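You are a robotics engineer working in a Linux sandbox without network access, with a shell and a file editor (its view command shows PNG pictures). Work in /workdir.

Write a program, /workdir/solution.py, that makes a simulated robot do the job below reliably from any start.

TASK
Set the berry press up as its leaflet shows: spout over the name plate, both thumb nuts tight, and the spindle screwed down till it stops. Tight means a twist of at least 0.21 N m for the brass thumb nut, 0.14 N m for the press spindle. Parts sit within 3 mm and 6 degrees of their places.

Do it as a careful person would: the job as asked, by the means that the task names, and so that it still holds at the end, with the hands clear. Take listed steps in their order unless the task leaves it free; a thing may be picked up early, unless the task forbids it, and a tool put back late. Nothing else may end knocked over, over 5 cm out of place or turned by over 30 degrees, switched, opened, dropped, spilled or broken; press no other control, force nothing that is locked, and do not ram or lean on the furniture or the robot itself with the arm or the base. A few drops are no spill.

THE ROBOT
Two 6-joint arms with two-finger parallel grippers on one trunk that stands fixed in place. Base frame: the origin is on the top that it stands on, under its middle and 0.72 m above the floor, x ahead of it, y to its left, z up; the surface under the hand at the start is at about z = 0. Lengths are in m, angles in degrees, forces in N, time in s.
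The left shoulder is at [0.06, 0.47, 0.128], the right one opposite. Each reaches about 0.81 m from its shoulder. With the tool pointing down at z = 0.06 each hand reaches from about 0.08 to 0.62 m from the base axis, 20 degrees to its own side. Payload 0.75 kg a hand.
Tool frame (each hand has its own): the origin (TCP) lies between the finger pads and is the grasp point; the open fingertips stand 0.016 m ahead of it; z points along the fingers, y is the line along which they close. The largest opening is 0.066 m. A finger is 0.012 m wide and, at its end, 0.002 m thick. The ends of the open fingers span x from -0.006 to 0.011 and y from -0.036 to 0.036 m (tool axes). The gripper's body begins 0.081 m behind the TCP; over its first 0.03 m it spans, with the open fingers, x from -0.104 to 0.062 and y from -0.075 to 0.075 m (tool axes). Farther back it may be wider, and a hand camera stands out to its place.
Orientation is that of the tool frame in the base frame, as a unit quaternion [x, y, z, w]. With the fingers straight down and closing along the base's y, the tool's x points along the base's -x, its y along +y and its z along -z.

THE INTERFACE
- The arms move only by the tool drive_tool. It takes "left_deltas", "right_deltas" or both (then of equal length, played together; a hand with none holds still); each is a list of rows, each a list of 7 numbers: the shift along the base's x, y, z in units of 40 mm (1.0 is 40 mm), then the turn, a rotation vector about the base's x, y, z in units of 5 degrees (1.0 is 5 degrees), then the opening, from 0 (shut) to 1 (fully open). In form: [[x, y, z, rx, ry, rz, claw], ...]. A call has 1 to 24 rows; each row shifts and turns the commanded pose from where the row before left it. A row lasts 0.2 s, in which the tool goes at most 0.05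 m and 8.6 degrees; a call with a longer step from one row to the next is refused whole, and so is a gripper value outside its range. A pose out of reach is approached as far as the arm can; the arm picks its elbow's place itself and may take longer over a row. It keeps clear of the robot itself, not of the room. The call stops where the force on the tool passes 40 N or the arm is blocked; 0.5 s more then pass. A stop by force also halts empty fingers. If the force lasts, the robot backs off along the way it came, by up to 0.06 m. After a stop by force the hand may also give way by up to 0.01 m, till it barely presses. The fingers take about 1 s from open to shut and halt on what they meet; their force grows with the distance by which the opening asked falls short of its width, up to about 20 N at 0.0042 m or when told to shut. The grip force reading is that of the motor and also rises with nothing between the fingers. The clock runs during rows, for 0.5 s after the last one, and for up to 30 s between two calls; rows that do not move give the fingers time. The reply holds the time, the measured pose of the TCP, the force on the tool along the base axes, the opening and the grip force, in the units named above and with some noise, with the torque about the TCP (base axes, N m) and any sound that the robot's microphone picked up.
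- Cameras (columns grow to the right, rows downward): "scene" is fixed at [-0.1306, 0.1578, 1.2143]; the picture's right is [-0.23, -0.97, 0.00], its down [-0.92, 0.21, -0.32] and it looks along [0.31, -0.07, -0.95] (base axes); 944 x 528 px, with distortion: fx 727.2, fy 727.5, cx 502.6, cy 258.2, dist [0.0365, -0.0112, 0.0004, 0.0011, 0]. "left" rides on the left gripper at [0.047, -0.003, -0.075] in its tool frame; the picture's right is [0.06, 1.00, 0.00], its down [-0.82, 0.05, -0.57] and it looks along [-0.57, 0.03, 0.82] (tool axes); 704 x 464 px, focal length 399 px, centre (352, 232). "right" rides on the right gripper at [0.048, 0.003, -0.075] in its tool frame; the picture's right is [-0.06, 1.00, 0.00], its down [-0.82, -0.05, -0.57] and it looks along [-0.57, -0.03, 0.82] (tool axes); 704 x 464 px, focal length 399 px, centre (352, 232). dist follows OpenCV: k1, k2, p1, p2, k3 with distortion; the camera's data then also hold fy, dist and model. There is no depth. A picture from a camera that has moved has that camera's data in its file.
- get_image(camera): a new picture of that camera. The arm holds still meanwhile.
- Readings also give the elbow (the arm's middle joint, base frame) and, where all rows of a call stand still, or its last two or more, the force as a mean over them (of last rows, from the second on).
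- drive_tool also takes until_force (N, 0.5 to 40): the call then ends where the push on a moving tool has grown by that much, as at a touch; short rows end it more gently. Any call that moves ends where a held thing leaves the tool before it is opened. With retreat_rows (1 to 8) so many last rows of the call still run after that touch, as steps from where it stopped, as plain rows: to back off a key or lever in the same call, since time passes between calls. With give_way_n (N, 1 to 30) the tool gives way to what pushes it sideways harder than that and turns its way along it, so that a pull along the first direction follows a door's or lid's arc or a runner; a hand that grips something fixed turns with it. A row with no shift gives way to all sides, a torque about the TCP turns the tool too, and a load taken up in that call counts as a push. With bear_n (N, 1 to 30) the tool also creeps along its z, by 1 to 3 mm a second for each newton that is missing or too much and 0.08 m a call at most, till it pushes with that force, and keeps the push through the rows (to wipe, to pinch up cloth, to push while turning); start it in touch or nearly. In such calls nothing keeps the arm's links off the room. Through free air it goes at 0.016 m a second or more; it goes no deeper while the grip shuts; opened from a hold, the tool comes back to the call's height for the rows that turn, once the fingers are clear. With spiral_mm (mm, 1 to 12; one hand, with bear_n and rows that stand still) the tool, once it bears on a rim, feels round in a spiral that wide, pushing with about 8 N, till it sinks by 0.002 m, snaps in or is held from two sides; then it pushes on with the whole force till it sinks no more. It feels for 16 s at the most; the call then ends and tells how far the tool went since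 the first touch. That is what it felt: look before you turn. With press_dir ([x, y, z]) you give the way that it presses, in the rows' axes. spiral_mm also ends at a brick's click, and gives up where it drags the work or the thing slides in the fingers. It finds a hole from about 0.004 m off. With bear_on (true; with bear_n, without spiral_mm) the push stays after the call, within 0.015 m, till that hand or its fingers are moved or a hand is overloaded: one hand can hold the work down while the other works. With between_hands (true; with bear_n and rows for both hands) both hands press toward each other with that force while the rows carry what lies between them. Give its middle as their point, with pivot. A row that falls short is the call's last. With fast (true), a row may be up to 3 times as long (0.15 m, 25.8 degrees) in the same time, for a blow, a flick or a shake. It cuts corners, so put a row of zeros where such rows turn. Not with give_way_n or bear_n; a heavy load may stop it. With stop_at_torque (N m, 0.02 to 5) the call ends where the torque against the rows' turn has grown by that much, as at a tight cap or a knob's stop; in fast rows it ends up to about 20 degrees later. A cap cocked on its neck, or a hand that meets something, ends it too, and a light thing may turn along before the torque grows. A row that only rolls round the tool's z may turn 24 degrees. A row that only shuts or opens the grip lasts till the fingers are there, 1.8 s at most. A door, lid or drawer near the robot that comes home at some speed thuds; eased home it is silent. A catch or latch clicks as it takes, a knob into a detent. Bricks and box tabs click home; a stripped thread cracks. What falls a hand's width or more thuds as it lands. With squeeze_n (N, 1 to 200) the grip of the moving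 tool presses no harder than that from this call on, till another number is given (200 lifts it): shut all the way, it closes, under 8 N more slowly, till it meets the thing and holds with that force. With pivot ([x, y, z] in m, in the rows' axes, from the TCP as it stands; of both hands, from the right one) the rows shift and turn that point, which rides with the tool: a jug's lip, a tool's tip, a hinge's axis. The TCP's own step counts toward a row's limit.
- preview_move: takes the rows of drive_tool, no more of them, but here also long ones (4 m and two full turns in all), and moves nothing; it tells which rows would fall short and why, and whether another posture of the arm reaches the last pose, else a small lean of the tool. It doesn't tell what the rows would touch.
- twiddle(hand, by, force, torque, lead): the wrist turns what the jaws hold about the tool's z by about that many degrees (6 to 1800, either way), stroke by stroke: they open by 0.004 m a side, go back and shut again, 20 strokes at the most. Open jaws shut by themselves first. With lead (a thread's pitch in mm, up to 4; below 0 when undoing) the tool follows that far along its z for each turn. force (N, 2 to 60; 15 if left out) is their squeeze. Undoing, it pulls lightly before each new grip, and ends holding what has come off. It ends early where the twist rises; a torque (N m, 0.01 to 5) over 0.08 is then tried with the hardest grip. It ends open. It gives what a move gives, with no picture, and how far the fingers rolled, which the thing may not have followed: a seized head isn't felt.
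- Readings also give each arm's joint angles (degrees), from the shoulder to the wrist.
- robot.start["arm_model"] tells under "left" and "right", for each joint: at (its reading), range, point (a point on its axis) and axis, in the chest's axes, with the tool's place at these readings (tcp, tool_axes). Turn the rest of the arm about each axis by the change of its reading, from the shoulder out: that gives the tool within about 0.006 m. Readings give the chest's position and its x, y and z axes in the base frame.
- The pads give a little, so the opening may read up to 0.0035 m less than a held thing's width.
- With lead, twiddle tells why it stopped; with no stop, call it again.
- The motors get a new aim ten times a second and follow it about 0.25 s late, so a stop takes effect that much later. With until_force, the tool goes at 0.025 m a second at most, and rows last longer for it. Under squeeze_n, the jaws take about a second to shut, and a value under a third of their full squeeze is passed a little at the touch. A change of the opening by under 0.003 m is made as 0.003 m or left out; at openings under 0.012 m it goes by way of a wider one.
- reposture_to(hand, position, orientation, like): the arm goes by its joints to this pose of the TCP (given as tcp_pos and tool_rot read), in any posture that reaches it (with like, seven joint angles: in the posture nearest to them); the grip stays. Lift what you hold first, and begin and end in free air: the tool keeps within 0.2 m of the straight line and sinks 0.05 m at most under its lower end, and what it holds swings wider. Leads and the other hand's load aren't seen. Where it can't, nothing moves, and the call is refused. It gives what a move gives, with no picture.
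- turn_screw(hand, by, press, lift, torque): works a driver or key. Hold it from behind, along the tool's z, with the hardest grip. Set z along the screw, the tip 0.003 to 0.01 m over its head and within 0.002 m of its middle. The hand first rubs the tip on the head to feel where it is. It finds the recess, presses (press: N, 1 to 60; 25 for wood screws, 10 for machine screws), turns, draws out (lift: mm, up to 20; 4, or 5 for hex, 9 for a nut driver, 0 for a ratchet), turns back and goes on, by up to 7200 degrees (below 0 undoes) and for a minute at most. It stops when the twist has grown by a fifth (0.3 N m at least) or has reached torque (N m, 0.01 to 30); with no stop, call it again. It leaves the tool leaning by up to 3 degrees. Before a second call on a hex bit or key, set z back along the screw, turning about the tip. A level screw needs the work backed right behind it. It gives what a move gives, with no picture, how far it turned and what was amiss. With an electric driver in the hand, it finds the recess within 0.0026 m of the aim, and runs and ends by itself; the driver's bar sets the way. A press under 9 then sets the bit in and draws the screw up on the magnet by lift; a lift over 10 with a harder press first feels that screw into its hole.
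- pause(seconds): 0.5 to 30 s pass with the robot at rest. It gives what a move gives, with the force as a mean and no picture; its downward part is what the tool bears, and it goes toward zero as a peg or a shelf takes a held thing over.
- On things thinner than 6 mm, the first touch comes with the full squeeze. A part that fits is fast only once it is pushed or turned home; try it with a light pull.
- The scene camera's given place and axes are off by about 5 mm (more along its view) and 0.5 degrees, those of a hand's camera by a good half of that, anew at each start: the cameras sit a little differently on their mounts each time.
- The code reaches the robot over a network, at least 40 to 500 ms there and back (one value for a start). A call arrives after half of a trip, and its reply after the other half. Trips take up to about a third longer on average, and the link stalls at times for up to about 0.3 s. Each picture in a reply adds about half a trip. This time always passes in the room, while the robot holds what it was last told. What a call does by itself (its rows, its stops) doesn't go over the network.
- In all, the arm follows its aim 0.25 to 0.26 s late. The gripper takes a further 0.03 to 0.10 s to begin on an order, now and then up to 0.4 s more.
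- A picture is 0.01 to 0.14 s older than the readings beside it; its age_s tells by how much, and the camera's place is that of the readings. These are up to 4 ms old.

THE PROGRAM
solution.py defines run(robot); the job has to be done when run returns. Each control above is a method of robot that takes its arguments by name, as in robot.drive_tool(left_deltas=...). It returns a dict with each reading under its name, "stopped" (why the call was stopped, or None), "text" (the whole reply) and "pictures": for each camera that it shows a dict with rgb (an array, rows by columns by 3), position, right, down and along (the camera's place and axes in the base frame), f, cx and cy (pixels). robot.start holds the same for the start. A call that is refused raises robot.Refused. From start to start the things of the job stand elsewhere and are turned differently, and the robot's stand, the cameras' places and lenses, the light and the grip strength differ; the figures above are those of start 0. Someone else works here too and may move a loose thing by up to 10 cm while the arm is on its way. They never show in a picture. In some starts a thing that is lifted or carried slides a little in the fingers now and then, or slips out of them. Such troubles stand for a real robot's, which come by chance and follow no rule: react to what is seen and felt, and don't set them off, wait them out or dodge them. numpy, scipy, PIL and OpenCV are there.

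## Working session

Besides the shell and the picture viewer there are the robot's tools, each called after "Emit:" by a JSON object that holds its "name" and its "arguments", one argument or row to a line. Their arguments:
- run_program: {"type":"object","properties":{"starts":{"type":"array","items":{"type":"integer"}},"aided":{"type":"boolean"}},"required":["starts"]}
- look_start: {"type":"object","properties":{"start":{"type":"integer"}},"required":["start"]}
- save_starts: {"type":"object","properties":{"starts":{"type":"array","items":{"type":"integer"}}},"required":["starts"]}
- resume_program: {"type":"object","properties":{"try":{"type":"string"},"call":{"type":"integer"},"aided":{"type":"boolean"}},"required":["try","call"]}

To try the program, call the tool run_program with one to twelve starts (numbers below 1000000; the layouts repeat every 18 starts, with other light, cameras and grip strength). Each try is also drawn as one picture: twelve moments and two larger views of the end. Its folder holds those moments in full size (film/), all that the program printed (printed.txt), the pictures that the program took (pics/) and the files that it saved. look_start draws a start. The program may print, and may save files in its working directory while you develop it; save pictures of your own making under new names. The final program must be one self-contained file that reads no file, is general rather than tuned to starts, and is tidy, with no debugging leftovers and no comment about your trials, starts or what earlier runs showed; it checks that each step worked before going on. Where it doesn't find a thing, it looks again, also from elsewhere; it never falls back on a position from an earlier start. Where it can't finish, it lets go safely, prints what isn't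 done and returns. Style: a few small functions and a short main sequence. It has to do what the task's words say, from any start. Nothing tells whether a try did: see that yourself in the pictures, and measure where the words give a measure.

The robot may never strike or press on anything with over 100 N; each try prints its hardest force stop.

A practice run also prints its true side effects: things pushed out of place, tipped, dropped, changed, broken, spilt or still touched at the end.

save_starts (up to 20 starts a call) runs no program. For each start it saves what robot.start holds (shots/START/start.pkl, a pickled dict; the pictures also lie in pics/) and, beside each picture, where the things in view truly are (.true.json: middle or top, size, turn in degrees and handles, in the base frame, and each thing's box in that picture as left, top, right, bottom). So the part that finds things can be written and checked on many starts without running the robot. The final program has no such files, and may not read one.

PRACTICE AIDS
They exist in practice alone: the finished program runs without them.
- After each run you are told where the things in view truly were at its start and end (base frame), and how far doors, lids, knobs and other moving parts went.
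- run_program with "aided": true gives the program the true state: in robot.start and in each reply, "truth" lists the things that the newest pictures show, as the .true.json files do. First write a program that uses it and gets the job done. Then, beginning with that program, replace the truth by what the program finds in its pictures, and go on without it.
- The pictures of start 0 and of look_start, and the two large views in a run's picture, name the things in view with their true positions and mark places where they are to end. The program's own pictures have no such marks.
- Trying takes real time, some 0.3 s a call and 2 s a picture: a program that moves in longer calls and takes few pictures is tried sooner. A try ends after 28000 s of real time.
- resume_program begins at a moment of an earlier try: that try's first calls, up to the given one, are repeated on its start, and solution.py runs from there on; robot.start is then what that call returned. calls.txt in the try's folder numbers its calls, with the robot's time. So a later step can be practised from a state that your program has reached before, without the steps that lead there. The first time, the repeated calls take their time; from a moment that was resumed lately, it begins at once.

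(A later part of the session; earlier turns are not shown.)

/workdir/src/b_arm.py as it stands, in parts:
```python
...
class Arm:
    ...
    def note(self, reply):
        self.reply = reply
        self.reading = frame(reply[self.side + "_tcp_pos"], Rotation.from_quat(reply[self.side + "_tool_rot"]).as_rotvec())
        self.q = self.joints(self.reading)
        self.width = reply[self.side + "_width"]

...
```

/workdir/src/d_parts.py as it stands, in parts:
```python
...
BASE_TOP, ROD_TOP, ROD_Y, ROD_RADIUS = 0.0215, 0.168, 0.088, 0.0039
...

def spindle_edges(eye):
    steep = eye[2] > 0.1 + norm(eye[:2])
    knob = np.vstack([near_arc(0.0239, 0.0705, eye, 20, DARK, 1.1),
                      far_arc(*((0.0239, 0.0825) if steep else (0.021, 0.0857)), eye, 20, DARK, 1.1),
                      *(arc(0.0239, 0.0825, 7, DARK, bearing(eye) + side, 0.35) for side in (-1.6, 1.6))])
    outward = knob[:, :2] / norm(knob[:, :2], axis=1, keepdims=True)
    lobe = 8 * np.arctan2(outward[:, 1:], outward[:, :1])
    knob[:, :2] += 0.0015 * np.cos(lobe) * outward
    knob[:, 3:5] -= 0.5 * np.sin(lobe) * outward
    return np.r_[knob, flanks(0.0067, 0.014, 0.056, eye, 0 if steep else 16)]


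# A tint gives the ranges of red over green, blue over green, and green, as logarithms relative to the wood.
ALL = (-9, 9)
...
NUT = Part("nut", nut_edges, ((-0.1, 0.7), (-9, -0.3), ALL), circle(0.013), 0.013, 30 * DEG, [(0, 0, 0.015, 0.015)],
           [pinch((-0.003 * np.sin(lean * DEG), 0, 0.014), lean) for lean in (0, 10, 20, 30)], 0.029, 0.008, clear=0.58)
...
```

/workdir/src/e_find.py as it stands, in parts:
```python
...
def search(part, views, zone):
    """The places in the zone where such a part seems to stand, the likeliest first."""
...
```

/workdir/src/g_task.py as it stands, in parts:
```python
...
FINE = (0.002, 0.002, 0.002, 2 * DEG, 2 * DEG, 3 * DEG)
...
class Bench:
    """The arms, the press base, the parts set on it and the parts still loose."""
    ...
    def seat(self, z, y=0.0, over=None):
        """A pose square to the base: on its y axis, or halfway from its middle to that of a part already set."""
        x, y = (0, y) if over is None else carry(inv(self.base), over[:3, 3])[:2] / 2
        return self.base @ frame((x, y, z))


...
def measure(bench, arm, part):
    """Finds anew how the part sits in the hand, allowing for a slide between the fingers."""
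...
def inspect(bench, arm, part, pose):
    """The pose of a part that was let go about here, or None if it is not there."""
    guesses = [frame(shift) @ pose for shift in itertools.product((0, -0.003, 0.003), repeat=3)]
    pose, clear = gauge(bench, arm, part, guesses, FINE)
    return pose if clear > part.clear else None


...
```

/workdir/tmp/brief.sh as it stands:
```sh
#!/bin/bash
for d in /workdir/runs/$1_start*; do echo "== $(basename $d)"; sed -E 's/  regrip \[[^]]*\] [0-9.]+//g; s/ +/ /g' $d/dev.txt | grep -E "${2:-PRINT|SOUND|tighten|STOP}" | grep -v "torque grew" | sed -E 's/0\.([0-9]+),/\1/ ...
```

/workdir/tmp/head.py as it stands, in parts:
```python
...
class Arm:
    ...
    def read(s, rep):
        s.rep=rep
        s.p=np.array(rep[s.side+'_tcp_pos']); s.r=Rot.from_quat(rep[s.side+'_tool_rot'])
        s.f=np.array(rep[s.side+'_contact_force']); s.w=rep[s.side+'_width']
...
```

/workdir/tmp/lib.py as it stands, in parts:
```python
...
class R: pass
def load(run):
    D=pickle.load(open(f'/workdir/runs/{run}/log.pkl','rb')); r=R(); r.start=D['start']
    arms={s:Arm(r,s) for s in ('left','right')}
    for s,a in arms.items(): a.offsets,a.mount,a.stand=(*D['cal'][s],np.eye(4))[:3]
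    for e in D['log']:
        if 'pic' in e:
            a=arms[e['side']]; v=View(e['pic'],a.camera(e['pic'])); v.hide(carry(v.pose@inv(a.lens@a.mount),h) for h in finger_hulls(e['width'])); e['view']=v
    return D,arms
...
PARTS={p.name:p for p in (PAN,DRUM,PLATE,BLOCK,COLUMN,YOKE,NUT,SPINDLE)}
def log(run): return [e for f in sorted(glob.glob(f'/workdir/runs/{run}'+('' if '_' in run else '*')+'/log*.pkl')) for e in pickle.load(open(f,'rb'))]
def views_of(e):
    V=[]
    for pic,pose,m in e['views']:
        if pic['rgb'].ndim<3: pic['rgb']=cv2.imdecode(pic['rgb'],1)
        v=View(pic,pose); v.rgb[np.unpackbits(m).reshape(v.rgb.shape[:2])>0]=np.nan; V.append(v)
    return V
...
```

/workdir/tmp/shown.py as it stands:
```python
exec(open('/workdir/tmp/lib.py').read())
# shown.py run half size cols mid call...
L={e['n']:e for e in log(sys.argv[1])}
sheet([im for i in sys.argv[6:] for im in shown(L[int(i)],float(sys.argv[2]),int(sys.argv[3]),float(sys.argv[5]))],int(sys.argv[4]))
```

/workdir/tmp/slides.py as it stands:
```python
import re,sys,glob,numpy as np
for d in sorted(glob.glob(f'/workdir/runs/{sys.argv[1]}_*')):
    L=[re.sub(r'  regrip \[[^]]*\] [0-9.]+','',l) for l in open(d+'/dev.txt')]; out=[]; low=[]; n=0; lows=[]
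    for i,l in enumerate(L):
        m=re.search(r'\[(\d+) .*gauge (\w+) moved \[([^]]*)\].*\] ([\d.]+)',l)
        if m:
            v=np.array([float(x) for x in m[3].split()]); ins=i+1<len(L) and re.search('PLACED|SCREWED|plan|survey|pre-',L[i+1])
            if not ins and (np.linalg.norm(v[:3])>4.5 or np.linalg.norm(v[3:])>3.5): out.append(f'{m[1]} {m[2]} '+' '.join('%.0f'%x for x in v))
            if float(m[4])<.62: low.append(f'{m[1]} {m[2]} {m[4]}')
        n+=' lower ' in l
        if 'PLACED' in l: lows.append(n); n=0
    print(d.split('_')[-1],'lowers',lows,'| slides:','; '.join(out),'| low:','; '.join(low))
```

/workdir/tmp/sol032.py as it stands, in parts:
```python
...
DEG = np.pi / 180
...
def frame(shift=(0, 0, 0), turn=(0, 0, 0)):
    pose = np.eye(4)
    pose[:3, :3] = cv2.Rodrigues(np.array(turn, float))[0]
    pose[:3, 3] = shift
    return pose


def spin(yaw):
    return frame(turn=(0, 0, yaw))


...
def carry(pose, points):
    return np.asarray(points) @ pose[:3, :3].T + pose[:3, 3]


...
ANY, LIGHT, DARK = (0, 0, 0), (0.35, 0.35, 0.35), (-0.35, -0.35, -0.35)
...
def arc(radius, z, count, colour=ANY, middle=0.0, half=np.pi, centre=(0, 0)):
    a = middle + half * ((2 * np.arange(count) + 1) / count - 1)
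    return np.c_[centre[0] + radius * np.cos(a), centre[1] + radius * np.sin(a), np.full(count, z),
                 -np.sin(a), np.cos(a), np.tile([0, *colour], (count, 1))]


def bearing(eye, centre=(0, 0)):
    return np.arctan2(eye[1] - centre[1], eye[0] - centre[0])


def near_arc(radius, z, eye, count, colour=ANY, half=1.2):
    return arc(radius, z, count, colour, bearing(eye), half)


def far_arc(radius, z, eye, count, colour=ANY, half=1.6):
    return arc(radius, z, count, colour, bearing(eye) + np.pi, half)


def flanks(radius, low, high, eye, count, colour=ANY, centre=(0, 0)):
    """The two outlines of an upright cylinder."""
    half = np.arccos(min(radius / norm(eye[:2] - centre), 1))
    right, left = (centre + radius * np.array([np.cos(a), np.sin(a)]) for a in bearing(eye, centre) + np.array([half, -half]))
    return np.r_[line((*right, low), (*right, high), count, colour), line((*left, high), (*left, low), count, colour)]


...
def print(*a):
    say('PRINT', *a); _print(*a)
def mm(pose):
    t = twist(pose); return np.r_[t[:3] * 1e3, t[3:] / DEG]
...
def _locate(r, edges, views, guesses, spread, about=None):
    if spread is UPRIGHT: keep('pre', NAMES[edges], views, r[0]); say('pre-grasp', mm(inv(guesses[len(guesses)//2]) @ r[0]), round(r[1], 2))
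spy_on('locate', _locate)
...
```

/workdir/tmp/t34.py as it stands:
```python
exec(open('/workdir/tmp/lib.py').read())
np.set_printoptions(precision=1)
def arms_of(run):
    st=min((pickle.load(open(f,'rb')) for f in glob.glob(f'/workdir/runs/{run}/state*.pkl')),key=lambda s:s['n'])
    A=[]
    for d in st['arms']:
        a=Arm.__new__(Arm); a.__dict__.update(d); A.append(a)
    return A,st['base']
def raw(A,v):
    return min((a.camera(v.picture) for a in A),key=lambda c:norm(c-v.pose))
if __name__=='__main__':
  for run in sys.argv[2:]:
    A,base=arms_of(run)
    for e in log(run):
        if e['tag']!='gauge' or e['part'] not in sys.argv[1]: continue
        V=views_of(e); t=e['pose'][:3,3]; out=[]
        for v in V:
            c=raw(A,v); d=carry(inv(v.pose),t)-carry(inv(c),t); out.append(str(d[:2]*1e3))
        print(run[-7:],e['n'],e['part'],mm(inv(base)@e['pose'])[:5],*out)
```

```bash
cd /workdir && cat > tmp/t38.py <<'E'
exec(open('/workdir/tmp/lib.py').read())
import re,collections
np.set_printoptions(precision=1)
S=collections.defaultdict(list); T=collections.defaultdict(list)
for run in sys.argv[1:]:
    L={e['n']:e for e in log(run) if e['tag']=='pre'}
    lines=re.sub(r'  regrip \[[^]]*\] [0-9.]+','',open(f'/workdir/runs/{run}/dev.txt').read()).splitlines()
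    for i,l in enumerate(lines):
        if 'pre-grasp' in l:
            e=L[int(l[1:].split()[0])]; p=PARTS[e['part']]
            if 'gripped' in lines[i+1] and 'gauge' in lines[i+2] and 'gauge' in lines[i+3] and e['pose'][2,3]<p.rest+.01:
                m=sum(np.array(re.search(r'moved \[(.*?)\]',lines[i+k]).group(1).split(),float) for k in (2,3))
                S[p.name].append('(%.1f %.1f)'%((e['pose'][2,3]-p.rest)*1e3,m[2]))
            elif e['pose'][2,3]>.12: T[p.name].append(re.search(r'grasp \[(.*?)\]',l).group(1).split()[:3])
for k,v in S.items(): print(k,*v)
for k,v in T.items(): print(k,*['('+' '.join(x)+')' for x in v])
E
python3 tmp/t38.py 032_start1 032_start12 032_start3 032_start8 033_start20 033_start22 033_start23 033_start32
```

```text
pan (-2.9 -3.4) (-3.2 -1.3) (-2.5 -2.3) (-2.9 -3.2) (-2.6 -1.8) (-2.4 -4.9) (-2.7 -3.0) (-3.1 -2.1)
drum (-3.5 -0.3) (-3.8 1.6) (-0.7 -0.4) (-4.4 0.5) (-1.8 1.8) (-3.4 0.4) (-3.9 0.5) (-3.1 3.6)
plate (-0.9 1.7) (-0.9 -0.4) (1.2 -0.1) (-1.3 0.3) (1.5 -2.5) (-0.0 -2.0) (-1.1 -2.9) (0.2 1.6)
block (-2.5 1.8) (-3.1 -0.2) (-0.5 -2.0) (-2.5 0.4) (-1.0 1.2) (-2.4 1.2) (-3.0 2.1) (-2.1 0.5)
column (-2.5 -2.1) (-2.2 3.2) (-3.0 -0.5) (-3.6 1.1) (-1.4 -0.5) (-1.2 0.3) (-1.9 1.7) (-1.7 0.7) (-1.2 0.4) (-1.9 -1.3) (-4.0 3.3) (-3.6 3.2) (-3.0 0.1) (-3.0 2.2) (-0.8 -0.1) (-1.2 2.2)
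yoke (-0.3 0.6) (-1.5 2.7) (-0.3 -0.2) (-0.5 3.3) (-1.3 0.6) (-1.7 0.8) (-1.0 0.0) (-0.4 3.3)
nut (-2.5 0.1) (-3.4 1.9) (-3.2 -0.2) (-4.0 1.5) (-1.9 0.3) (-2.9 1.8) (-1.8 0.0) (-1.9 0.7) (-2.6 0.1) (-1.8 1.5) (-4.1 0.4) (-4.5 3.0) (-3.2 1.1) (-3.1 0.6) (-0.9 0.1) (-2.4 2.3)
spindle (-2.1 1.7) (-4.1 2.5) (-0.8 -4.9) (-1.3 0.5) (-3.1 3.0) (-5.5 1.6) (-5.2 5.9) (-0.8 1.0)
nut (0.4 0.2 -1.) (0.3 -0.9 -0.5) (0.7 1.1 -2.6) (-0.3 0.4 -1.3) (0.9 0.5 -2.7) (-0.7 -0.5 -1.4) (-0.5 0.8 -1.9) (-0.1 -0.2 -0.8) (0.1 0.2 -1.3) (0.5 -0.5 -0.8) (1. 0. -3.1) (0.8 -0.5 -2.7) (0.7 -0.2 -2.7) (0.9 -0.1 -2.8) (0.5 -0.7 -1.4) (-0.6 1.1 -2.1) (-0.3 -0.4 -1.5) (-0.1 1. -1.4) (-0.3 -1.5 -0.4)
spindle (1.4 -0.1 0.2) (-0.1 -0.3 0.8) (0.4 0.4 1.) (-0.4 -2.6 1.8) (0.1 -3. 0.8) (0.1 -1.4 2.2) (2.9 -0.6 -1.5) (2.7 -0.3 -5.) (3.3 3. -4.9) (1.3 1.4 -2.) (1. 1.6 -2.3)
```

```bash
cd /workdir && cat > tmp/t39.py <<'E'
__name__='x'
exec(open('/workdir/tmp/t34.py').read())
run=sys.argv[1]; A,B=arms_of(run); rg=[int(x) for x in sys.argv[2:]]
C=pickle.load(open(f'/workdir/runs/{run}/calls.pkl','rb'))
for n,name,kw,r in C:
    if any(lo<=n<=hi for lo,hi in zip(rg[::2],rg[1::2])) and name=='drive_tool':
        s=[k.split('_')[0] for k in kw if 'deltas' in k][0]; R=np.array(kw[s+'_deltas']); a=A[s=='right']; a.note(r); p=inv(B)@a.pose
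        print(n,s[0],len(R),R[:,:3].sum(0)*40,round(R[:,5].sum()*5),'->',p[:3,3]*1e3,'q6',round(a.q[5]/DEG),'w',round(a.width*1e3,1),'F',np.array(r[s+'_contact_force']),'Mz',r[s+'_moment'][2],'STOP' if r['stopped'] else '')
E
python3 tmp/t39.py 033_start22 706 719 757 768 808 820 861 871 | sed -E 's/ +/ /g'
```

```text
706 l 13 [0. 0. 0.] 269 -> [ 0.3 92.3 175. ] q6 -139 w 42.5 F [ 1.3 -0.8 0.5] Mz -0.04 
707 l 3 [0. 0. 0.] 0 -> [ -0.1 91.7 174.9] q6 -140 w 28.5 F [-0.7 -1. 0.9] Mz -0.03 
708 l 24 [ 0. 0. -0.9] -269 -> [ -2.1 89. 174.5] q6 130 w 28.5 F [-1.5 -2.1 -4.4] Mz 0.03 
709 l 3 [0. 0. 0.] 0 -> [ -0.9 92.2 174.8] q6 130 w 42.5 F [-0.8 1.1 -1.4] Mz 0.02 
710 l 13 [0. 0. 0.] 269 -> [ 0.4 93. 174.8] q6 -139 w 42.5 F [ 1.5 -1.1 0.3] Mz -0.03 
711 l 2 [ -0.8 -1. -11.3] -1 -> [ 0. 92.8 173.7] q6 -139 w 42.5 F [ 0.6 -1.4 2. ] Mz -0.02 
712 l 1 [-1.2 3.6 9.8] 0 -> [ -2. 94.9 173.9] q6 -139 w 42.5 F [-0.3 -0.1 -0.5] Mz -0.03 
713 l 3 [0. 0. 0.] 0 -> [ 0.1 95.1 174. ] q6 -139 w 28.5 F [ 1.8 -2.6 -0.3] Mz -0.02 
714 l 24 [ 0. 0. -0.9] -269 -> [ 3. 94.9 173.9] q6 -114 w 28.5 F [-1. 0.2 -0.8] Mz -0.07 STOP
715 l 3 [0. 0. 0.] 0 -> [ 2.9 94.8 173.9] q6 -114 w 43.4 F [-0.6 0.7 -0.6] Mz -0.01 
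716 l 3 [0. 0. 0.] 30 -> [ 3. 94.9 173.9] q6 -144 w 43.4 F [ 0.2 1. -0.2] Mz -0.01 
717 l 2 [ -5.1 -3.4 -10.9] 0 -> [ -0.5 92.6 169.7] q6 -144 w 43.4 F [ 0.3 -0.6 2.1] Mz 0.01 
718 l 2 [ 0.8 -0. 20.8] 0 -> [ 0.2 91.7 172.9] q6 -145 w 43.4 F [ 0.2 0.4 -1.5] Mz 0.02 
719 l 1 [ 0.7 -0.1 -9.9] 0 -> [ 1. 90.7 173.1] q6 -145 w 43.4 F [-0.2 0.6 -0.1] Mz -0.01 
757 l 3 [0. 0. 0.] 0 -> [ -0.1 92.4 213.3] q6 -142 w 46.5 F [ 2.4 -5.5 2. ] Mz -0.02 
758 l 2 [ -0.6 -1.5 -18.9] 0 -> [ 0.6 91.4 197.4] q6 -142 w 46.5 F [ 2.6 -3.8 1.8] Mz -0.04 
759 l 2 [ 0.8 -1.7 -42. ] 0 -> [ -0.6 91.8 168.3] q6 -142 w 46.5 F [ 0.5 -0.5 0.9] Mz -0.03 
760 l 2 [ 1.2 0.8 22.1] 0 -> [ -0.9 92.6 169. ] q6 -142 w 46.5 F [ 0.3 0.2 -1.4] Mz 0.0 
761 l 2 [ 0.5 -0.8 3.1] 0 -> [ 0.2 92.6 171.5] q6 -142 w 46.5 F [-0.2 -0.1 -3.1] Mz 0.02 
762 l 1 [ -1.3 0.9 -12.4] 0 -> [ 0. 93.3 170.7] q6 -142 w 46.5 F [ 2.1 -3.7 1.4] Mz -0.04 
763 l 3 [0. 0. 0.] 0 -> [ -0.1 93.7 168.4] q6 -142 w 29.8 F [ 3.2 -3. 1. ] Mz -0.18 
764 l 24 [ 0. 0. -0.9] -269 -> [ 0.2 94.9 168.3] q6 -139 w 29.8 F [ 0.6 -0.5 -0.5] Mz -0.18 STOP
765 l 3 [0. 0. 0.] 0 -> [ -0.2 94.4 168.3] q6 -140 w 42.8 F [ 0. 0.7 -1.1] Mz 0.0 
766 l 2 [0. 0. 0.] 0 -> [ -0.2 94.4 168.3] q6 -140 w 42.8 F [ 0.4 1.1 -0.2] Mz 0.0 
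767 l 2 [ 0.1 -3.3 13.3] 0 -> [ 1.1 91.9 170.8] q6 -140 w 42.8 F [ 0.4 0.9 -1.9] Mz 0.01 
768 l 1 [-0.4 -0.8 -9.5] 1 -> [ 0.9 89.8 170.8] q6 -140 w 42.8 F [ 1.1 -1.5 0.5] Mz -0.03 
808 l 2 [-1.4 3.4 11.8] 0 -> [ -0.1 91. 194.1] q6 -137 w 46.8 F [ 2.8 -4.9 0.2] Mz -0.01 
809 l 2 [ 2.4 -1.4 -37.9] 1 -> [ -0.1 91.7 171.8] q6 -137 w 46.8 F [ 1. -0.5 2.2] Mz -0.04 
810 l 1 [-2.1 -0.9 10.3] 0 -> [ -0.9 91.5 171.1] q6 -137 w 46.8 F [-0.2 0.4 -1. ] Mz 0.01 
811 l 3 [0. 0. 0.] 0 -> [ 0.3 92. 171. ] q6 -137 w 28.5 F [ 0.3 0.4 -0.1] Mz 0.06 
812 l 24 [ 0. 0. -0.9] -269 -> [ -2.3 89.1 170.5] q6 133 w 28.5 F [-0.1 -3.1 -0.4] Mz 0.05 
813 l 3 [0. 0. 0.] 0 -> [ -1.5 90.3 170.7] q6 133 w 42.5 F [ 0.7 -1. -0.9] Mz 0.02 
814 l 13 [0. 0. 0.] 269 -> [ -1.3 91.6 169.2] q6 -137 w 42.5 F [ 0.2 -0.9 -0.4] Mz 0.01 
815 l 3 [0. 0. 0.] 0 -> [ 0.1 92.3 169.1] q6 -137 w 28.5 F [ 0.2 -0.7 -0.2] Mz 0.02 
816 l 24 [ 0. 0. -0.9] -269 -> [ 2.4 90.9 169.4] q6 -90 w 28.5 F [-1.2 1.5 -1. ] Mz -0.03 STOP
817 l 3 [0. 0. 0.] 0 -> [ 2.4 90.9 169.4] q6 -91 w 43.4 F [ 0. 1.6 -1. ] Mz -0.04 
818 l 4 [0. 0. 0.] 60 -> [ 2.5 91. 169.3] q6 -150 w 43.4 F [-0.6 -0.6 0.1] Mz -0.04 
819 l 2 [-3.5 -1. -4.1] 0 -> [ -0. 91.7 168.5] q6 -151 w 43.4 F [-1.8 4.1 -2. ] Mz 0.0 
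820 l 2 [-1.6 1.7 17.3] -1 -> [ -1.6 91.3 171.1] q6 -150 w 43.4 F [ 1.4 -1.9 0. ] Mz 0.0 
861 l 2 [ -0.8 -0.8 -25.1] 0 -> [ 0.3 92.4 170.2] q6 -119 w 47.1 F [ 0.5 -1.1 1.2] Mz 0.01 
862 l 1 [ 0.3 1. 14.7] 0 -> [ -0. 93. 169.1] q6 -119 w 47.1 F [ 0. 0.5 -2.2] Mz 0.01 
863 l 3 [0. 0. 0.] 0 -> [ 1.5 92.8 168.9] q6 -119 w 28.8 F [ 1.6 -0.9 0.1] Mz 0.0 
864 l 24 [ 0. 0. -0.9] -269 -> [ -2.3 89.6 169.1] q6 151 w 28.5 F [-1.8 -0.2 -2. ] Mz 0.04 
865 l 3 [0. 0. 0.] 0 -> [ -0.3 91.6 169.2] q6 151 w 42.5 F [-0.1 -1.3 -0.3] Mz 0.04 
866 l 13 [0. 0. 0.] 269 -> [ -0.2 91.8 169. ] q6 -119 w 42.5 F [ 0.5 -0.5 -1.2] Mz 0.01 
867 l 3 [0. 0. 0.] 0 -> [ 1.1 91.2 168.9] q6 -119 w 28.5 F [ 1.5 -2.7 0.1] Mz 0.03 
868 l 24 [ 0. 0. -0.9] -269 -> [ 1.3 91.2 168.9] q6 -115 w 28.5 F [-2.8 2.9 5.1] Mz -0.01 STOP
869 l 3 [0. 0. 0.] 0 -> [ 1.3 91.2 168.9] q6 -115 w 42.5 F [-1. 1.3 -0.3] Mz 0.01 
870 l 2 [0. 0. 0.] 0 -> [ 1.3 91.2 168.9] q6 -115 w 42.5 F [ 0.1 1.1 -0.9] Mz 0.03 
871 l 3 [0. 0. 0.] 0 -> [ 1.3 91.2 168.9] q6 -115 w 28.5 F [-0.6 1.2 -0.4] Mz 0.02 
```

```bash
cd /workdir && python3 tmp/shown.py 033_start22 0.06 400 3 0.045 1056 1063 1135 && tmp/brief.sh 03[23] "gauge spindle" 120
```

```text
== 032_start1
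[796 1490s] gauge spindle moved [-1. -1.8 1.7 -1.7 0.5 0.1] at [ 2. -2.1 193.8 -1.6 -0.4 44.8] 0.82
[803 1500s] gauge spindle moved [ 0.1 0.1 0. -0.1 0.2 -0.2] at [ -0.4 0. 179.9 -0. 0.4 44.9] 0.81
[821 1526s] gauge spindle moved [-1.6 -0.9 0.4 -1. 1.3 0.3] at [ -0.4 -1.8 152.2 -1.5 0.8 45.3] 0.66
[873 1654s] gauge spindle moved [ 0.2 1.5 2.3 0. -0.1 9.5] at [ -0. -0.3 131.6 0. -0.1 2.1] 0.69
[911 1721s] gauge spindle moved [ 2.2 -0. -0.6 0.2 -1.8 7.2] at [ 2.1 -0.6 128.6 0.1 -1.8 -0.2] 0.71
== 032_start12
[884 1298s] gauge spindle moved [ 0.1 1.4 2.2 0.2 0.2 -0.1] at [ 0.5 0.9 193.9 0.3 0.6 44.7] 0.73
[891 1306s] gauge spindle moved [-1. 0. 0.3 -0.1 0.6 0. ] at [ -0.7 -0.5 180.5 -0.2 0.2 44.9] 0.76
[908 1323s] gauge spindle moved [-0. 0.3 0.1 0. -0.1 -0.1] at [ -0.1 -0.1 151.9 0.1 -0.1 44.9] 0.67
[975 1458s] gauge spindle moved [-0.6 1. -2.1 0.3 1. 22.9] at [ -0.6 1. 126.7 0.3 0.9 21.5] 0.69
== 032_start3
[864 1533s] gauge spindle moved [ 2.1 1.8 -5.8 1.6 -3. 2.4] at [ 0.8 0.6 186.5 2.8 -1.7 47.3] 0.76
[871 1543s] gauge spindle moved [-0.3 -0.6 0.9 -0.6 0.3 -2.7] at [ -0.3 -0.5 173.8 -1. 0.7 44.7] 0.8
[891 1568s] gauge spindle moved [ 1.4 1.8 -7.3 0.7 -0.8 0.2] at [ 0.3 4.1 188.5 2. -1.5 45.5] 0.78
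[898 1578s] gauge spindle moved [-0.8 -1. -1.1 -0.2 0.2 0.3] at [ -0.8 1.8 178.9 0.6 -0.8 45.6] 0.78
[915 1601s] gauge spindle moved [-1.4 -0.5 0.7 -0.9 1. -0.4] at [ -0.5 -1.1 152.5 -1.3 0.6 44.6] 0.7
[968 1734s] gauge spindle moved [ 1. -0.6 0.2 -2. -0.7 11. ] at [ 0.5 -1.7 129.5 -2. -0.8 13.3] 0.73
[1007 1792s] gauge spindle moved [-1. 2.2 -1.3 -0. 0.2 -4.2] at [ -0.6 0.5 128.1 -0. 0.2 -1.9] 0.72
== 032_start8
[906 1477s] gauge spindle moved [ 0.8 1.4 1.3 0.1 -0.3 -0.1] at [ -4.8 2.4 191.1 -0.1 -0. 44.8] 0.82
[913 1486s] gauge spindle moved [-0.3 -1.1 -0.8 -0.3 0.4 -0.2] at [ 1.5 0.1 180.5 -0.1 0.4 44.7] 0.81
[931 1507s] gauge spindle moved [-0.6 -0.9 0.4 -0.8 0.7 -0.3] at [ -0.2 -1.2 152.2 -1. 0.4 44.7] 0.67
[998 1643s] gauge spindle moved [-3. -2.7 -0.4 -1.7 2.4 47.2] at [ -2.9 -4.2 128.9 -1.9 2.4 53.7] 0.65
== 033_start20
[877 1384s] gauge spindle moved [ 6.3 4.7 1.3 4.2 -5.2 1.3] at [ 3. 8.4 194.5 6.5 -3.2 46.1] 0.77
[884 1392s] gauge spindle moved [-4.5 -3.4 1.7 -2.2 3.4 -0.4] at [ -1.8 -6.8 180.2 -3.9 2.7 45.9] 0.72
[902 1412s] gauge spindle moved [ 0.1 -0.7 1. -0.7 -0.2 -0. ] at [ 0.6 -0.4 153.5 -0.5 -0.5 45. ] 0.72
[969 1546s] gauge spindle moved [ 3.1 0.9 0.6 -1. -2. 34.4] at [ 3.4 1.1 129.9 -0.8 -2.1 45.2] 0.7
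== 033_start22
[1056 1614s] gauge spindle moved [ 6. 4.9 0.5 3.9 -4.3 1. ] at [ -5.8 7.6 195.7 5.6 -2.2 46. ] 0.77
[1063 1622s] gauge spindle moved [-6.3 -3.6 1.1 -2.7 4.4 -0.4] at [ -1.7 -7.2 182.2 -4. 3.2 45.8] 0.75
[1079 1640s] gauge spindle moved [ 0.5 1.3 0.1 0.8 0.6 -1.7] at [ -0.6 1.2 152.6 0.5 0.8 43.3] 0.7
[1135 1722s] gauge spindle moved [ 0. 2.9 21.7 2.3 0.5 -1.9] at [ -1.2 4. 150.9 2.2 0.7 9.9] 0.62
[1196 1846s] gauge spindle moved [-1.6 -0.5 -0. 1.5 0.1 35.5] at [ -2.6 3.3 129.2 1.5 0.2 47.3] 0.74
== 033_start23
[842 1502s] gauge spindle moved [-2.5 -1.1 6.1 -0.9 0.1 0.1] at [ -1.5 -2.5 197.2 -0.7 -0. 45.3] 0.84
[849 1512s] gauge spindle moved [ 0.1 -0.5 -0.2 0.1 -0.1 0.2] at [ 0.4 -0.7 181.4 -0.2 0.2 45.5] 0.85
[866 1534s] gauge spindle moved [-0.9 0.3 0.2 0. 0.1 0.2] at [ -0.9 -0.4 152.7 -0. 0.1 45.2] 0.8
[942 1692s] gauge spindle moved [-1.3 3.4 -0.7 1.6 0.7 40.7] at [ -2.5 2.9 128.3 1.6 0.8 46.2] 0.81
== 033_start24
== 033_start25
== 033_start32
[895 1432s] gauge spindle moved [-1.4 0. 1.6 -0.2 1.4 1.2] at [ -4.9 -0.9 194.7 -0.8 1.4 46.3] 0.82
[902 1440s] gauge spindle moved [ 0. 0.1 -0.6 0.3 -0.9 0.1] at [ 0.8 0.4 180.4 0.8 -0.9 46.5] 0.83
[920 1461s] gauge spindle moved [-0.8 -0.7 0.7 -0.5 0.2 0.7] at [ -0.1 -1.1 153.2 -0.5 -0. 45.7] 0.87
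[986 1602s] gauge spindle moved [-0.2 3.8 -0.2 1.5 0.4 4. ] at [ -0.2 2.7 129.1 1.5 0.4 4.2] 0.85
```

View /workdir/tmp/m.png

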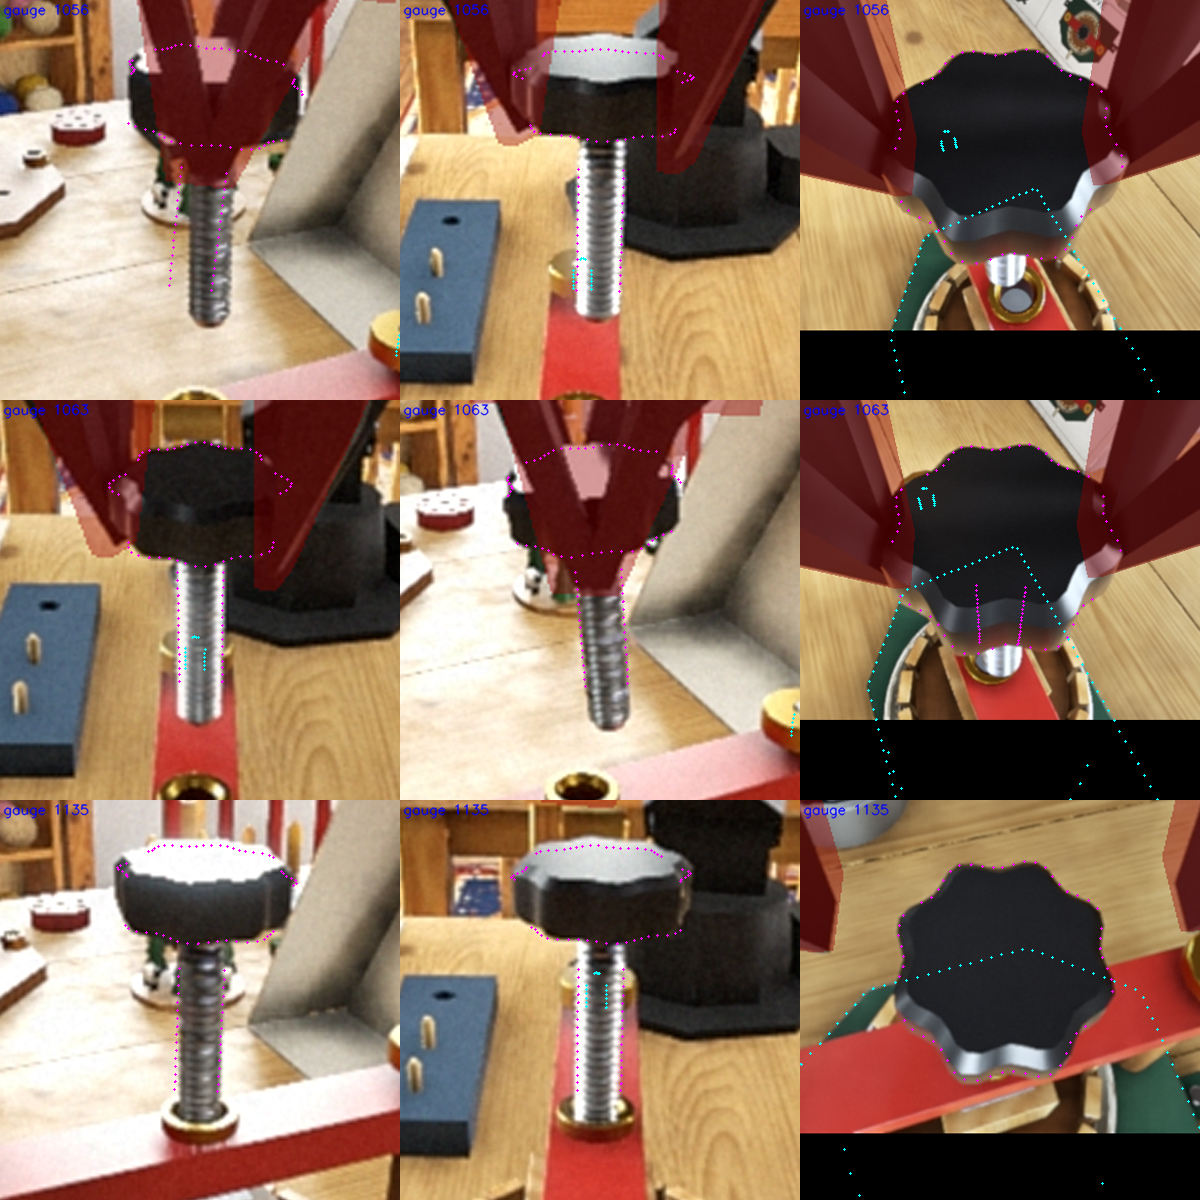

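```bash
cd /workdir && python3 tmp/slides.py 032 | cut -c1-200 | grep -v "^ " ; python3 tmp/slides.py 033 | cut -c1-200 | grep -v "^ "; cat > tmp/replay.py <<'E'
# replay.py parts run... : re-runs logged gauges with the present src
__name__='x'
exec(open('/workdir/tmp/t34.py').read())
import re
def entries(run,names):
    A,B=arms_of(run); A[0].other,A[1].other=A[1],A[0]
    states=sorted((pickle.load(open(f,'rb')) for f in glob.glob(f'/workdir/runs/{run}/state*.pkl')),key=lambda s:s['n'])
    C={c[0]:c for c in pickle.load(open(f'/workdir/runs/{run}/calls.pkl','rb'))}
    M={int(n):np.array(m.split(),float) for n,m in re.findall(r'\[(\d+) \d+s\] gauge \w+ moved \[(.*?)\]',open(f'/workdir/runs/{run}/dev.txt').read())}
    for e in log(run):
        if e['tag']!='gauge' or e['part'] not in names or e['n'] not in M: continue
        n=e['n']; part=PARTS[e['part']]; arm=A[C[n][2]['camera']=='right']; arm.note(C[n-2][3])
        V=views_of(e)
        for v in V: v.pose=raw(A,v)
        bench=Bench.__new__(Bench); bench.base=B; st=[s for s in states if s['n']<n][-1]; bench.placed=[(PARTS[k],q) for k,q in st['placed']]
        g=e['pose']@inv(frame(M[n][:3]/1e3,M[n][3:]*DEG))
        kind='measure' if arm.width<.06 else 'screw' if any(p is part and norm((q-g)[:2,3])<.01 for p,q in bench.placed) else 'inspect'
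        yield e,bench,arm,part,V,g,kind
def replay(e,bench,arm,part,V,g,kind):
    global watch,gauge
    watch=lambda *a:V[:2]; arm.look=lambda:V[2]; out=[]; g0=gauge
    def gauge(*a,**k): out.append(g0(*a,**k)); return out[-1]
    if kind=='measure': arm.held=inv(arm.pose)@g; measure(bench,arm,part)
    elif kind=='inspect': inspect(bench,arm,part,g)
    else:
        y=round(carry(inv(bench.base),g[:3,3])[1]/ROD_Y)*ROD_Y
        gauge(bench,arm,part,[bench.seat(z,y)@spin(yaw) for z in np.arange(g[2,3],.162 if part is NUT else .155,.002) for yaw in part.yaws],globals().get('ON_THREAD',FINE))
    gauge=g0
    return out[-1]
if len(sys.argv)>2:
  for run in sys.argv[2:]:
    for x in entries(run,sys.argv[1]):
        e,bench,arm,part,V,g,kind=x; p,c=replay(*x)
        print(run[-2:],e['n'],part.name,kind[:2],'old',mm(inv(bench.base)@e['pose'])[:5],'new',mm(inv(bench.base)@p)[:5],'moved',mm(inv(g)@p)[:3],round(c,2),flush=True)
E
sed -i 's/flanks(0.0067, 0.014, 0.056, eye, 0 if steep else 16)\]/flanks(0.0064, 0.005, 0.056, eye, 0 if steep else 24, GREY)]/' src/d_parts.py; python3 tmp/replay.py spindle 032_start1 032_start8 033_start20 033_start22 033_start23 033_start32 | sed -E 's/ +/ /g'
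```

```text
start1 lowers [2, 1, 2, 1, 1, 1, 1, 1, 1, 1] | slides: 556 nut -0 -1 -1 0 -0 -5; 681 nut 0 -0 0 -0 0 -10 | low: 233 plate 0.57; 243 plate 0.56
start12 lowers [4, 1, 4, 1, 2, 1, 1, 1, 1, 1] | slides: 68 pan 3 -5 -2 1 -3 6; 637 nut 2 -0 0 0 -3 -13; 644 nut -1 0 -1 -0 -0 -5 | low: 277 plate 0.58; 290 plate 0.59
start3 lowers [4, 1, 1, 4, 1, 1, 1, 1, 1, 2] | slides: 71 pan 5 -8 -1 -2 2 -9; 582 nut -0 -1 0 -1 -0 13; 589 nut -0 0 -0 0 0 -12; 864 spindle 2 2 -6 2 -3 2; 891 spindle 1 2 -7 1 -1 0 | low: 
start8 lowers [5, 1, 2, 1, 1, 1, 1, 1, 1, 1] | slides: 68 pan 1 -4 -1 -3 2 -18; 75 pan 0 -0 -2 -0 -0 18; 86 pan -0 1 1 0 1 -6; 96 pan 0 -0 0 0 0 7; 105 pan 0 1 -1 1 -0 -7; 162 pan 4 -5 -5 2 -2 4; 779 
start20 lowers [1, 1, 2, 1, 1, 1, 1, 1, 1, 1] | slides: 71 pan 3 -5 -1 -0 2 -5; 611 nut 1 -1 0 0 -0 -6; 618 nut 0 -0 -0 -0 -0 10; 877 spindle 6 5 1 4 -5 1; 884 spindle -4 -3 2 -2 3 -0 | low: 
start22 lowers [1, 1, 4, 3, 1, 1, 1, 1, 1, 1] | slides: 128 pan 3 0 -6 1 -4 1; 186 drum -1 3 2 0 1 -5; 273 plate 5 -0 8 2 -7 -0; 287 plate 1 -0 4 3 -6 0; 308 plate -4 1 -8 -4 0 -0; 1056 spindle 6 5 0 
start23 lowers [1, 1, 3, 1, 1, 1, 1, 1, 1, 1] | slides: 70 pan 4 -6 -1 -1 1 -4; 842 spindle -2 -1 6 -1 0 0 | low: 
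start24 lowers [1, 3, 1, 2, 1, 4, 1] | slides: 68 pan 7 1 -0 1 -2 2; 127 drum 2 12 1 8 -3 12; 134 drum -3 -6 -3 0 1 -3; 475 column -2 4 2 2 -0 0; 506 column 3 0 8 -0 -3 0; 563 column 3 -0 -0 0 -5 1; 7
start25 lowers [1, 1, 5, 4] | slides: 68 pan -3 5 -5 3 -1 -4; 75 pan 5 -8 5 -1 -0 -2; 125 drum -2 -11 -2 -4 -0 4; 133 drum 1 2 2 2 -1 3; 354 block 7 1 -3 1 -4 1; 374 block -6 0 4 -0 2 -0; 503 column 6
start32 lowers [1, 1, 6, 1, 1, 1, 1, 1, 1, 1] | slides: 68 pan 3 -4 -1 0 -3 4; 124 drum -1 -4 5 -0 1 6; 211 plate 7 -0 6 0 -6 -0; 227 plate 2 -0 5 0 -5 0; 247 plate -6 1 -4 -1 -2 0; 279 plate 1 -0 8 3
t1 796 spindle me old [ 2. -2.1 193.8 -1.6 -0.4] new [ 1.5 -3.1 194.4 -2. 0.4] moved [-2.1 -2.2 2.2] 0.83
t1 803 spindle me old [ -0.4 0. 179.9 -0. 0.4] new [ -0.8 -0.9 180.5 -0.3 1.1] moved [-0.9 -0.2 0.6] 0.8
t1 821 spindle in old [ -0.4 -1.8 152.2 -1.5 0.8] new [ -0.6 -0.5 152.8 -0.3 0.3] moved [-0.8 0.1 1. ] 0.74
t1 873 spindle sc old [ -0. -0.3 131.6 0. -0.1] new [ 0.3 -0.4 132.6 -0.3 -0.1] moved [0.5 1.4 3.3] 0.82
t1 911 spindle sc old [ 2.1 -0.6 128.6 0.1 -1.8] new [ -0.3 1.4 129.1 0.7 0.3] moved [-0.5 1.7 -0.2] 0.85
t8 906 spindle me old [ -4.8 2.4 191.1 -0.1 -0. ] new [ -4.7 0.7 191.6 -1.2 0.3] moved [-0.3 0.1 1.8] 0.69
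t8 913 spindle me old [ 1.5 0.1 180.5 -0.1 0.4] new [ 1.8 -1.3 181.1 -0.8 0.1] moved [-1. -2.3 -0.2] 0.69
t8 931 spindle in old [ -0.2 -1.2 152.2 -1. 0.4] new [ 0.2 1.9 153. 0.8 -0.5] moved [1.9 1. 1.2] 0.7
t8 998 spindle sc old [ -2.9 -4.2 128.9 -1.9 2.4] new [ 1. -1.4 129.6 -0.9 -0.5] moved [ 1.2 -0.4 0.3] 0.87
20 877 spindle me old [ 3. 8.4 194.5 6.5 -3.2] new [ 3.1 11.6 194.3 8.5 -3.8] moved [8.6 6.8 1.1] 0.69
20 884 spindle me old [ -1.8 -6.8 180.2 -3.9 2.7] new [ -0.5 -8.8 180.8 -6. 1.6] moved [-5. -5.7 2.2] 0.67
20 902 spindle in old [ 0.6 -0.4 153.5 -0.5 -0.5] new [ 0.5 -3.3 153.5 -2.1 0.1] moved [-2.1 -2.7 1. ] 0.71
20 969 spindle sc old [ 3.4 1.1 129.9 -0.8 -2.1] new [ -0.8 0.5 129.7 -0.3 -0.1] moved [-1.1 1.1 0.4] 0.73
22 1056 spindle me old [ -5.8 7.6 195.7 5.6 -2.2] new [ -6. 13. 195.4 9.2 -3.1] moved [9.6 8.8 0.2] 0.67
22 1063 spindle me old [ -1.7 -7.2 182.2 -4. 3.2] new [ -1.7 -4.9 182.1 -2.8 2.8] moved [-4.7 -2. 0.9] 0.64
22 1079 spindle in old [ -0.6 1.2 152.6 0.5 0.8] new [ -0.4 5.7 148.1 2.1 -0.4] moved [ 3.8 4.3 -4.4] 0.58
22 1135 spindle sc old [ -1.2 4. 150.9 2.2 0.7] new [ -0.8 3.7 150.9 2. 0.5] moved [ 0.3 2.5 21.8] 0.61
22 1196 spindle sc old [ -2.6 3.3 129.2 1.5 0.2] new [ 0.7 0.2 129.6 -0.9 -1.4] moved [ 1.1 -4.1 0.4] 0.73
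23 842 spindle me old [ -1.5 -2.5 197.2 -0.7 -0. ] new [ -1.9 -3.6 197.3 -1.2 0.6] moved [-3.6 -1.6 6.2] 0.74
23 849 spindle me old [ 0.4 -0.7 181.4 -0.2 0.2] new [ -0. -2.1 181.4 -0.8 0.7] moved [-1.1 -1.2 -0.2] 0.75
23 866 spindle in old [ -0.9 -0.4 152.7 -0. 0.1] new [ -0.8 0.1 152.6 0.2 0. ] moved [-0.4 0.6 0.1] 0.73
23 942 spindle sc old [ -2.5 2.9 128.3 1.6 0.8] new [ -2.7 3.1 128.3 1.4 1.5] moved [-1.5 3.6 -0.6] 0.8
32 895 spindle me old [ -4.9 -0.9 194.7 -0.8 1.4] new [ -5.5 -2.2 195. -1.5 2.2] moved [-2.8 -0.6 1.8] 0.73
32 902 spindle me old [ 0.8 0.4 180.4 0.8 -0.9] new [ 0.4 -0.5 180.5 0.3 -0.4] moved [-0.9 -0.3 -0.5] 0.74
32 920 spindle in old [ -0.1 -1.1 153.2 -0.5 -0. ] new [ -0.5 -2. 153.3 -0.9 0.5] moved [-1.7 -1.1 0.7] 0.79
32 986 spindle sc old [ -0.2 2.7 129.1 1.5 0.4] new [ -0.1 2.8 129.1 1.6 0.3] moved [-0. 3.9 -0.2] 0.85
```

```bash
cd /workdir && python3 - <<'E'
p='src/d_parts.py'; s=open(p).read()
a=s.index('def spindle_edges'); b=s.index('# A tint gives')
s=s[:a]+'''def spindle_edges(eye):
    steep = eye[2] > 0.08 + 0.8 * norm(eye[:2])
    knob = np.vstack([near_arc(0.0239, 0.0705, eye, 20, DARK, 1.1), far_arc(0.0239, 0.0825, eye, 20 * steep, DARK, 1.1),
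                      *(arc(0.0239, 0.0825, 7 * steep, DARK, bearing(eye) + side, 0.35) for side in (-1.6, 1.6))])
    outward = knob[:, :2] / norm(knob[:, :2], axis=1, keepdims=True)
    lobe = 8 * np.arctan2(outward[:, 1:], outward[:, :1])
    knob[:, :2] += 0.0015 * np.cos(lobe) * outward
    knob[:, 3:5] -= 0.5 * np.sin(lobe) * outward
    return knob if steep else np.r_[knob, flanks(0.0247, 0.072, 0.081, eye, 6, DARK), flanks(0.0067, 0.006, 0.058, eye, 24)]


'''+s[b:]
open(p,'w').write(s)
E
python3 tmp/replay.py spindle 032_start1 032_start8 033_start20 033_start22 033_start23 033_start32 | sed -E 's/ +/ /g'
```

```text
t1 796 spindle me old [ 2. -2.1 193.8 -1.6 -0.4] new [ 2.6 -0.1 194.1 -0.2 -1.2] moved [ 0.8 -0.8 2. ] 0.94
t1 803 spindle me old [ -0.4 0. 179.9 -0. 0.4] new [ 0.3 1.8 180.4 1.4 -0.7] moved [1.8 0.9 0.5] 0.93
t1 821 spindle in old [ -0.4 -1.8 152.2 -1.5 0.8] new [ -0.5 -0.5 152.7 -0.3 0.3] moved [-0.7 0.1 0.9] 0.88
t1 873 spindle sc old [ -0. -0.3 131.6 0. -0.1] new [ -0.6 -0.9 132.3 -0.8 0.6] moved [-0.3 0.8 3. ] 0.82
t1 911 spindle sc old [ 2.1 -0.6 128.6 0.1 -1.8] new [ -0.1 2. 129.2 1.1 0.1] moved [-0.3 2.4 -0.1] 0.86
t8 906 spindle me old [ -4.8 2.4 191.1 -0.1 -0. ] new [ -4.5 3.2 191.1 0.7 -0.5] moved [1.6 1.7 1.3] 0.92
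t8 913 spindle me old [ 1.5 0.1 180.5 -0.1 0.4] new [ 1.6 0.8 181. 0.7 -0.1] moved [ 0.3 -0.7 -0.3] 0.93
t8 931 spindle in old [ -0.2 -1.2 152.2 -1. 0.4] new [ -0.5 -0.2 153. 0.3 0.2] moved [-0.2 0. 1.1] 0.85
t8 998 spindle sc old [ -2.9 -4.2 128.9 -1.9 2.4] new [ 0.8 -1.6 129.6 -1. -0.5] moved [ 1. -0.5 0.3] 0.88
20 877 spindle me old [ 3. 8.4 194.5 6.5 -3.2] new [ 2.6 -0. 195.7 1.3 -0.8] moved [ 0.1 -1. 2.6] 0.93
20 884 spindle me old [ -1.8 -6.8 180.2 -3.9 2.7] new [ -4.4 -8.8 180.7 -4.3 4.5] moved [-7.8 -2.9 2.1] 0.93
20 902 spindle in old [ 0.6 -0.4 153.5 -0.5 -0.5] new [ -0. -0.1 153.4 0.1 -0. ] moved [-0.1 -0.1 0.8] 0.89
20 969 spindle sc old [ 3.4 1.1 129.9 -0.8 -2.1] new [ 3.3 0.6 129.3 0.2 -2. ] moved [2.9 0.4 0. ] 0.78
22 1056 spindle me old [ -5.8 7.6 195.7 5.6 -2.2] new [ -6. 0. 197.1 1. 0. ] moved [ 0.5 -0.4 1.9] 0.91
22 1063 spindle me old [ -1.7 -7.2 182.2 -4. 3.2] new [ -1.3 -7.3 182.5 -4.4 2.9] moved [-6.2 -3.9 1.3] 0.92
22 1079 spindle in old [ -0.6 1.2 152.6 0.5 0.8] new [ -0.1 1.1 152.8 0.4 0.2] moved [0.8 0.9 0.3] 0.87
22 1135 spindle sc old [ -1.2 4. 150.9 2.2 0.7] new [ 0.4 1.1 151.6 -0.1 -0.2] moved [ 1. -0.3 22.4] 0.79
22 1196 spindle sc old [ -2.6 3.3 129.2 1.5 0.2] new [ 1.3 -0. 129.5 -1.2 -1.1] moved [ 1.5 -4.5 0.3] 0.8
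23 842 spindle me old [ -1.5 -2.5 197.2 -0.7 -0. ] new [ -1.5 -1.4 197.3 0.2 -0.6] moved [-1.7 -0.4 6.2] 0.93
23 849 spindle me old [ 0.4 -0.7 181.4 -0.2 0.2] new [ 0.4 0.3 181.6 0.7 -0.4] moved [ 0.8 0.2 -0. ] 0.92
23 866 spindle in old [ -0.9 -0.4 152.7 -0. 0.1] new [ -1. 0.1 152.5 0.6 -0. ] moved [-0.6 0.8 0. ] 0.92
23 942 spindle sc old [ -2.5 2.9 128.3 1.6 0.8] new [ -1.7 3. 128.6 1.6 0.8] moved [-0.5 3.5 -0.4] 0.84
32 895 spindle me old [ -4.9 -0.9 194.7 -0.8 1.4] new [ -4.2 0.6 194.5 0.2 -0.1] moved [0.2 0.5 1.4] 0.91
32 902 spindle me old [ 0.8 0.4 180.4 0.8 -0.9] new [ 1.1 1.4 180.7 1.3 -1.5] moved [ 0.9 0.5 -0.3] 0.93
32 920 spindle in old [ -0.1 -1.1 153.2 -0.5 -0. ] new [ -0.4 -0.4 153. 0.2 -0. ] moved [-0.5 0. 0.4] 0.89
32 986 spindle sc old [ -0.2 2.7 129.1 1.5 0.4] new [ 0.2 2.5 129.2 1.4 0. ] moved [ 0.2 3.6 -0.1] 0.83
```

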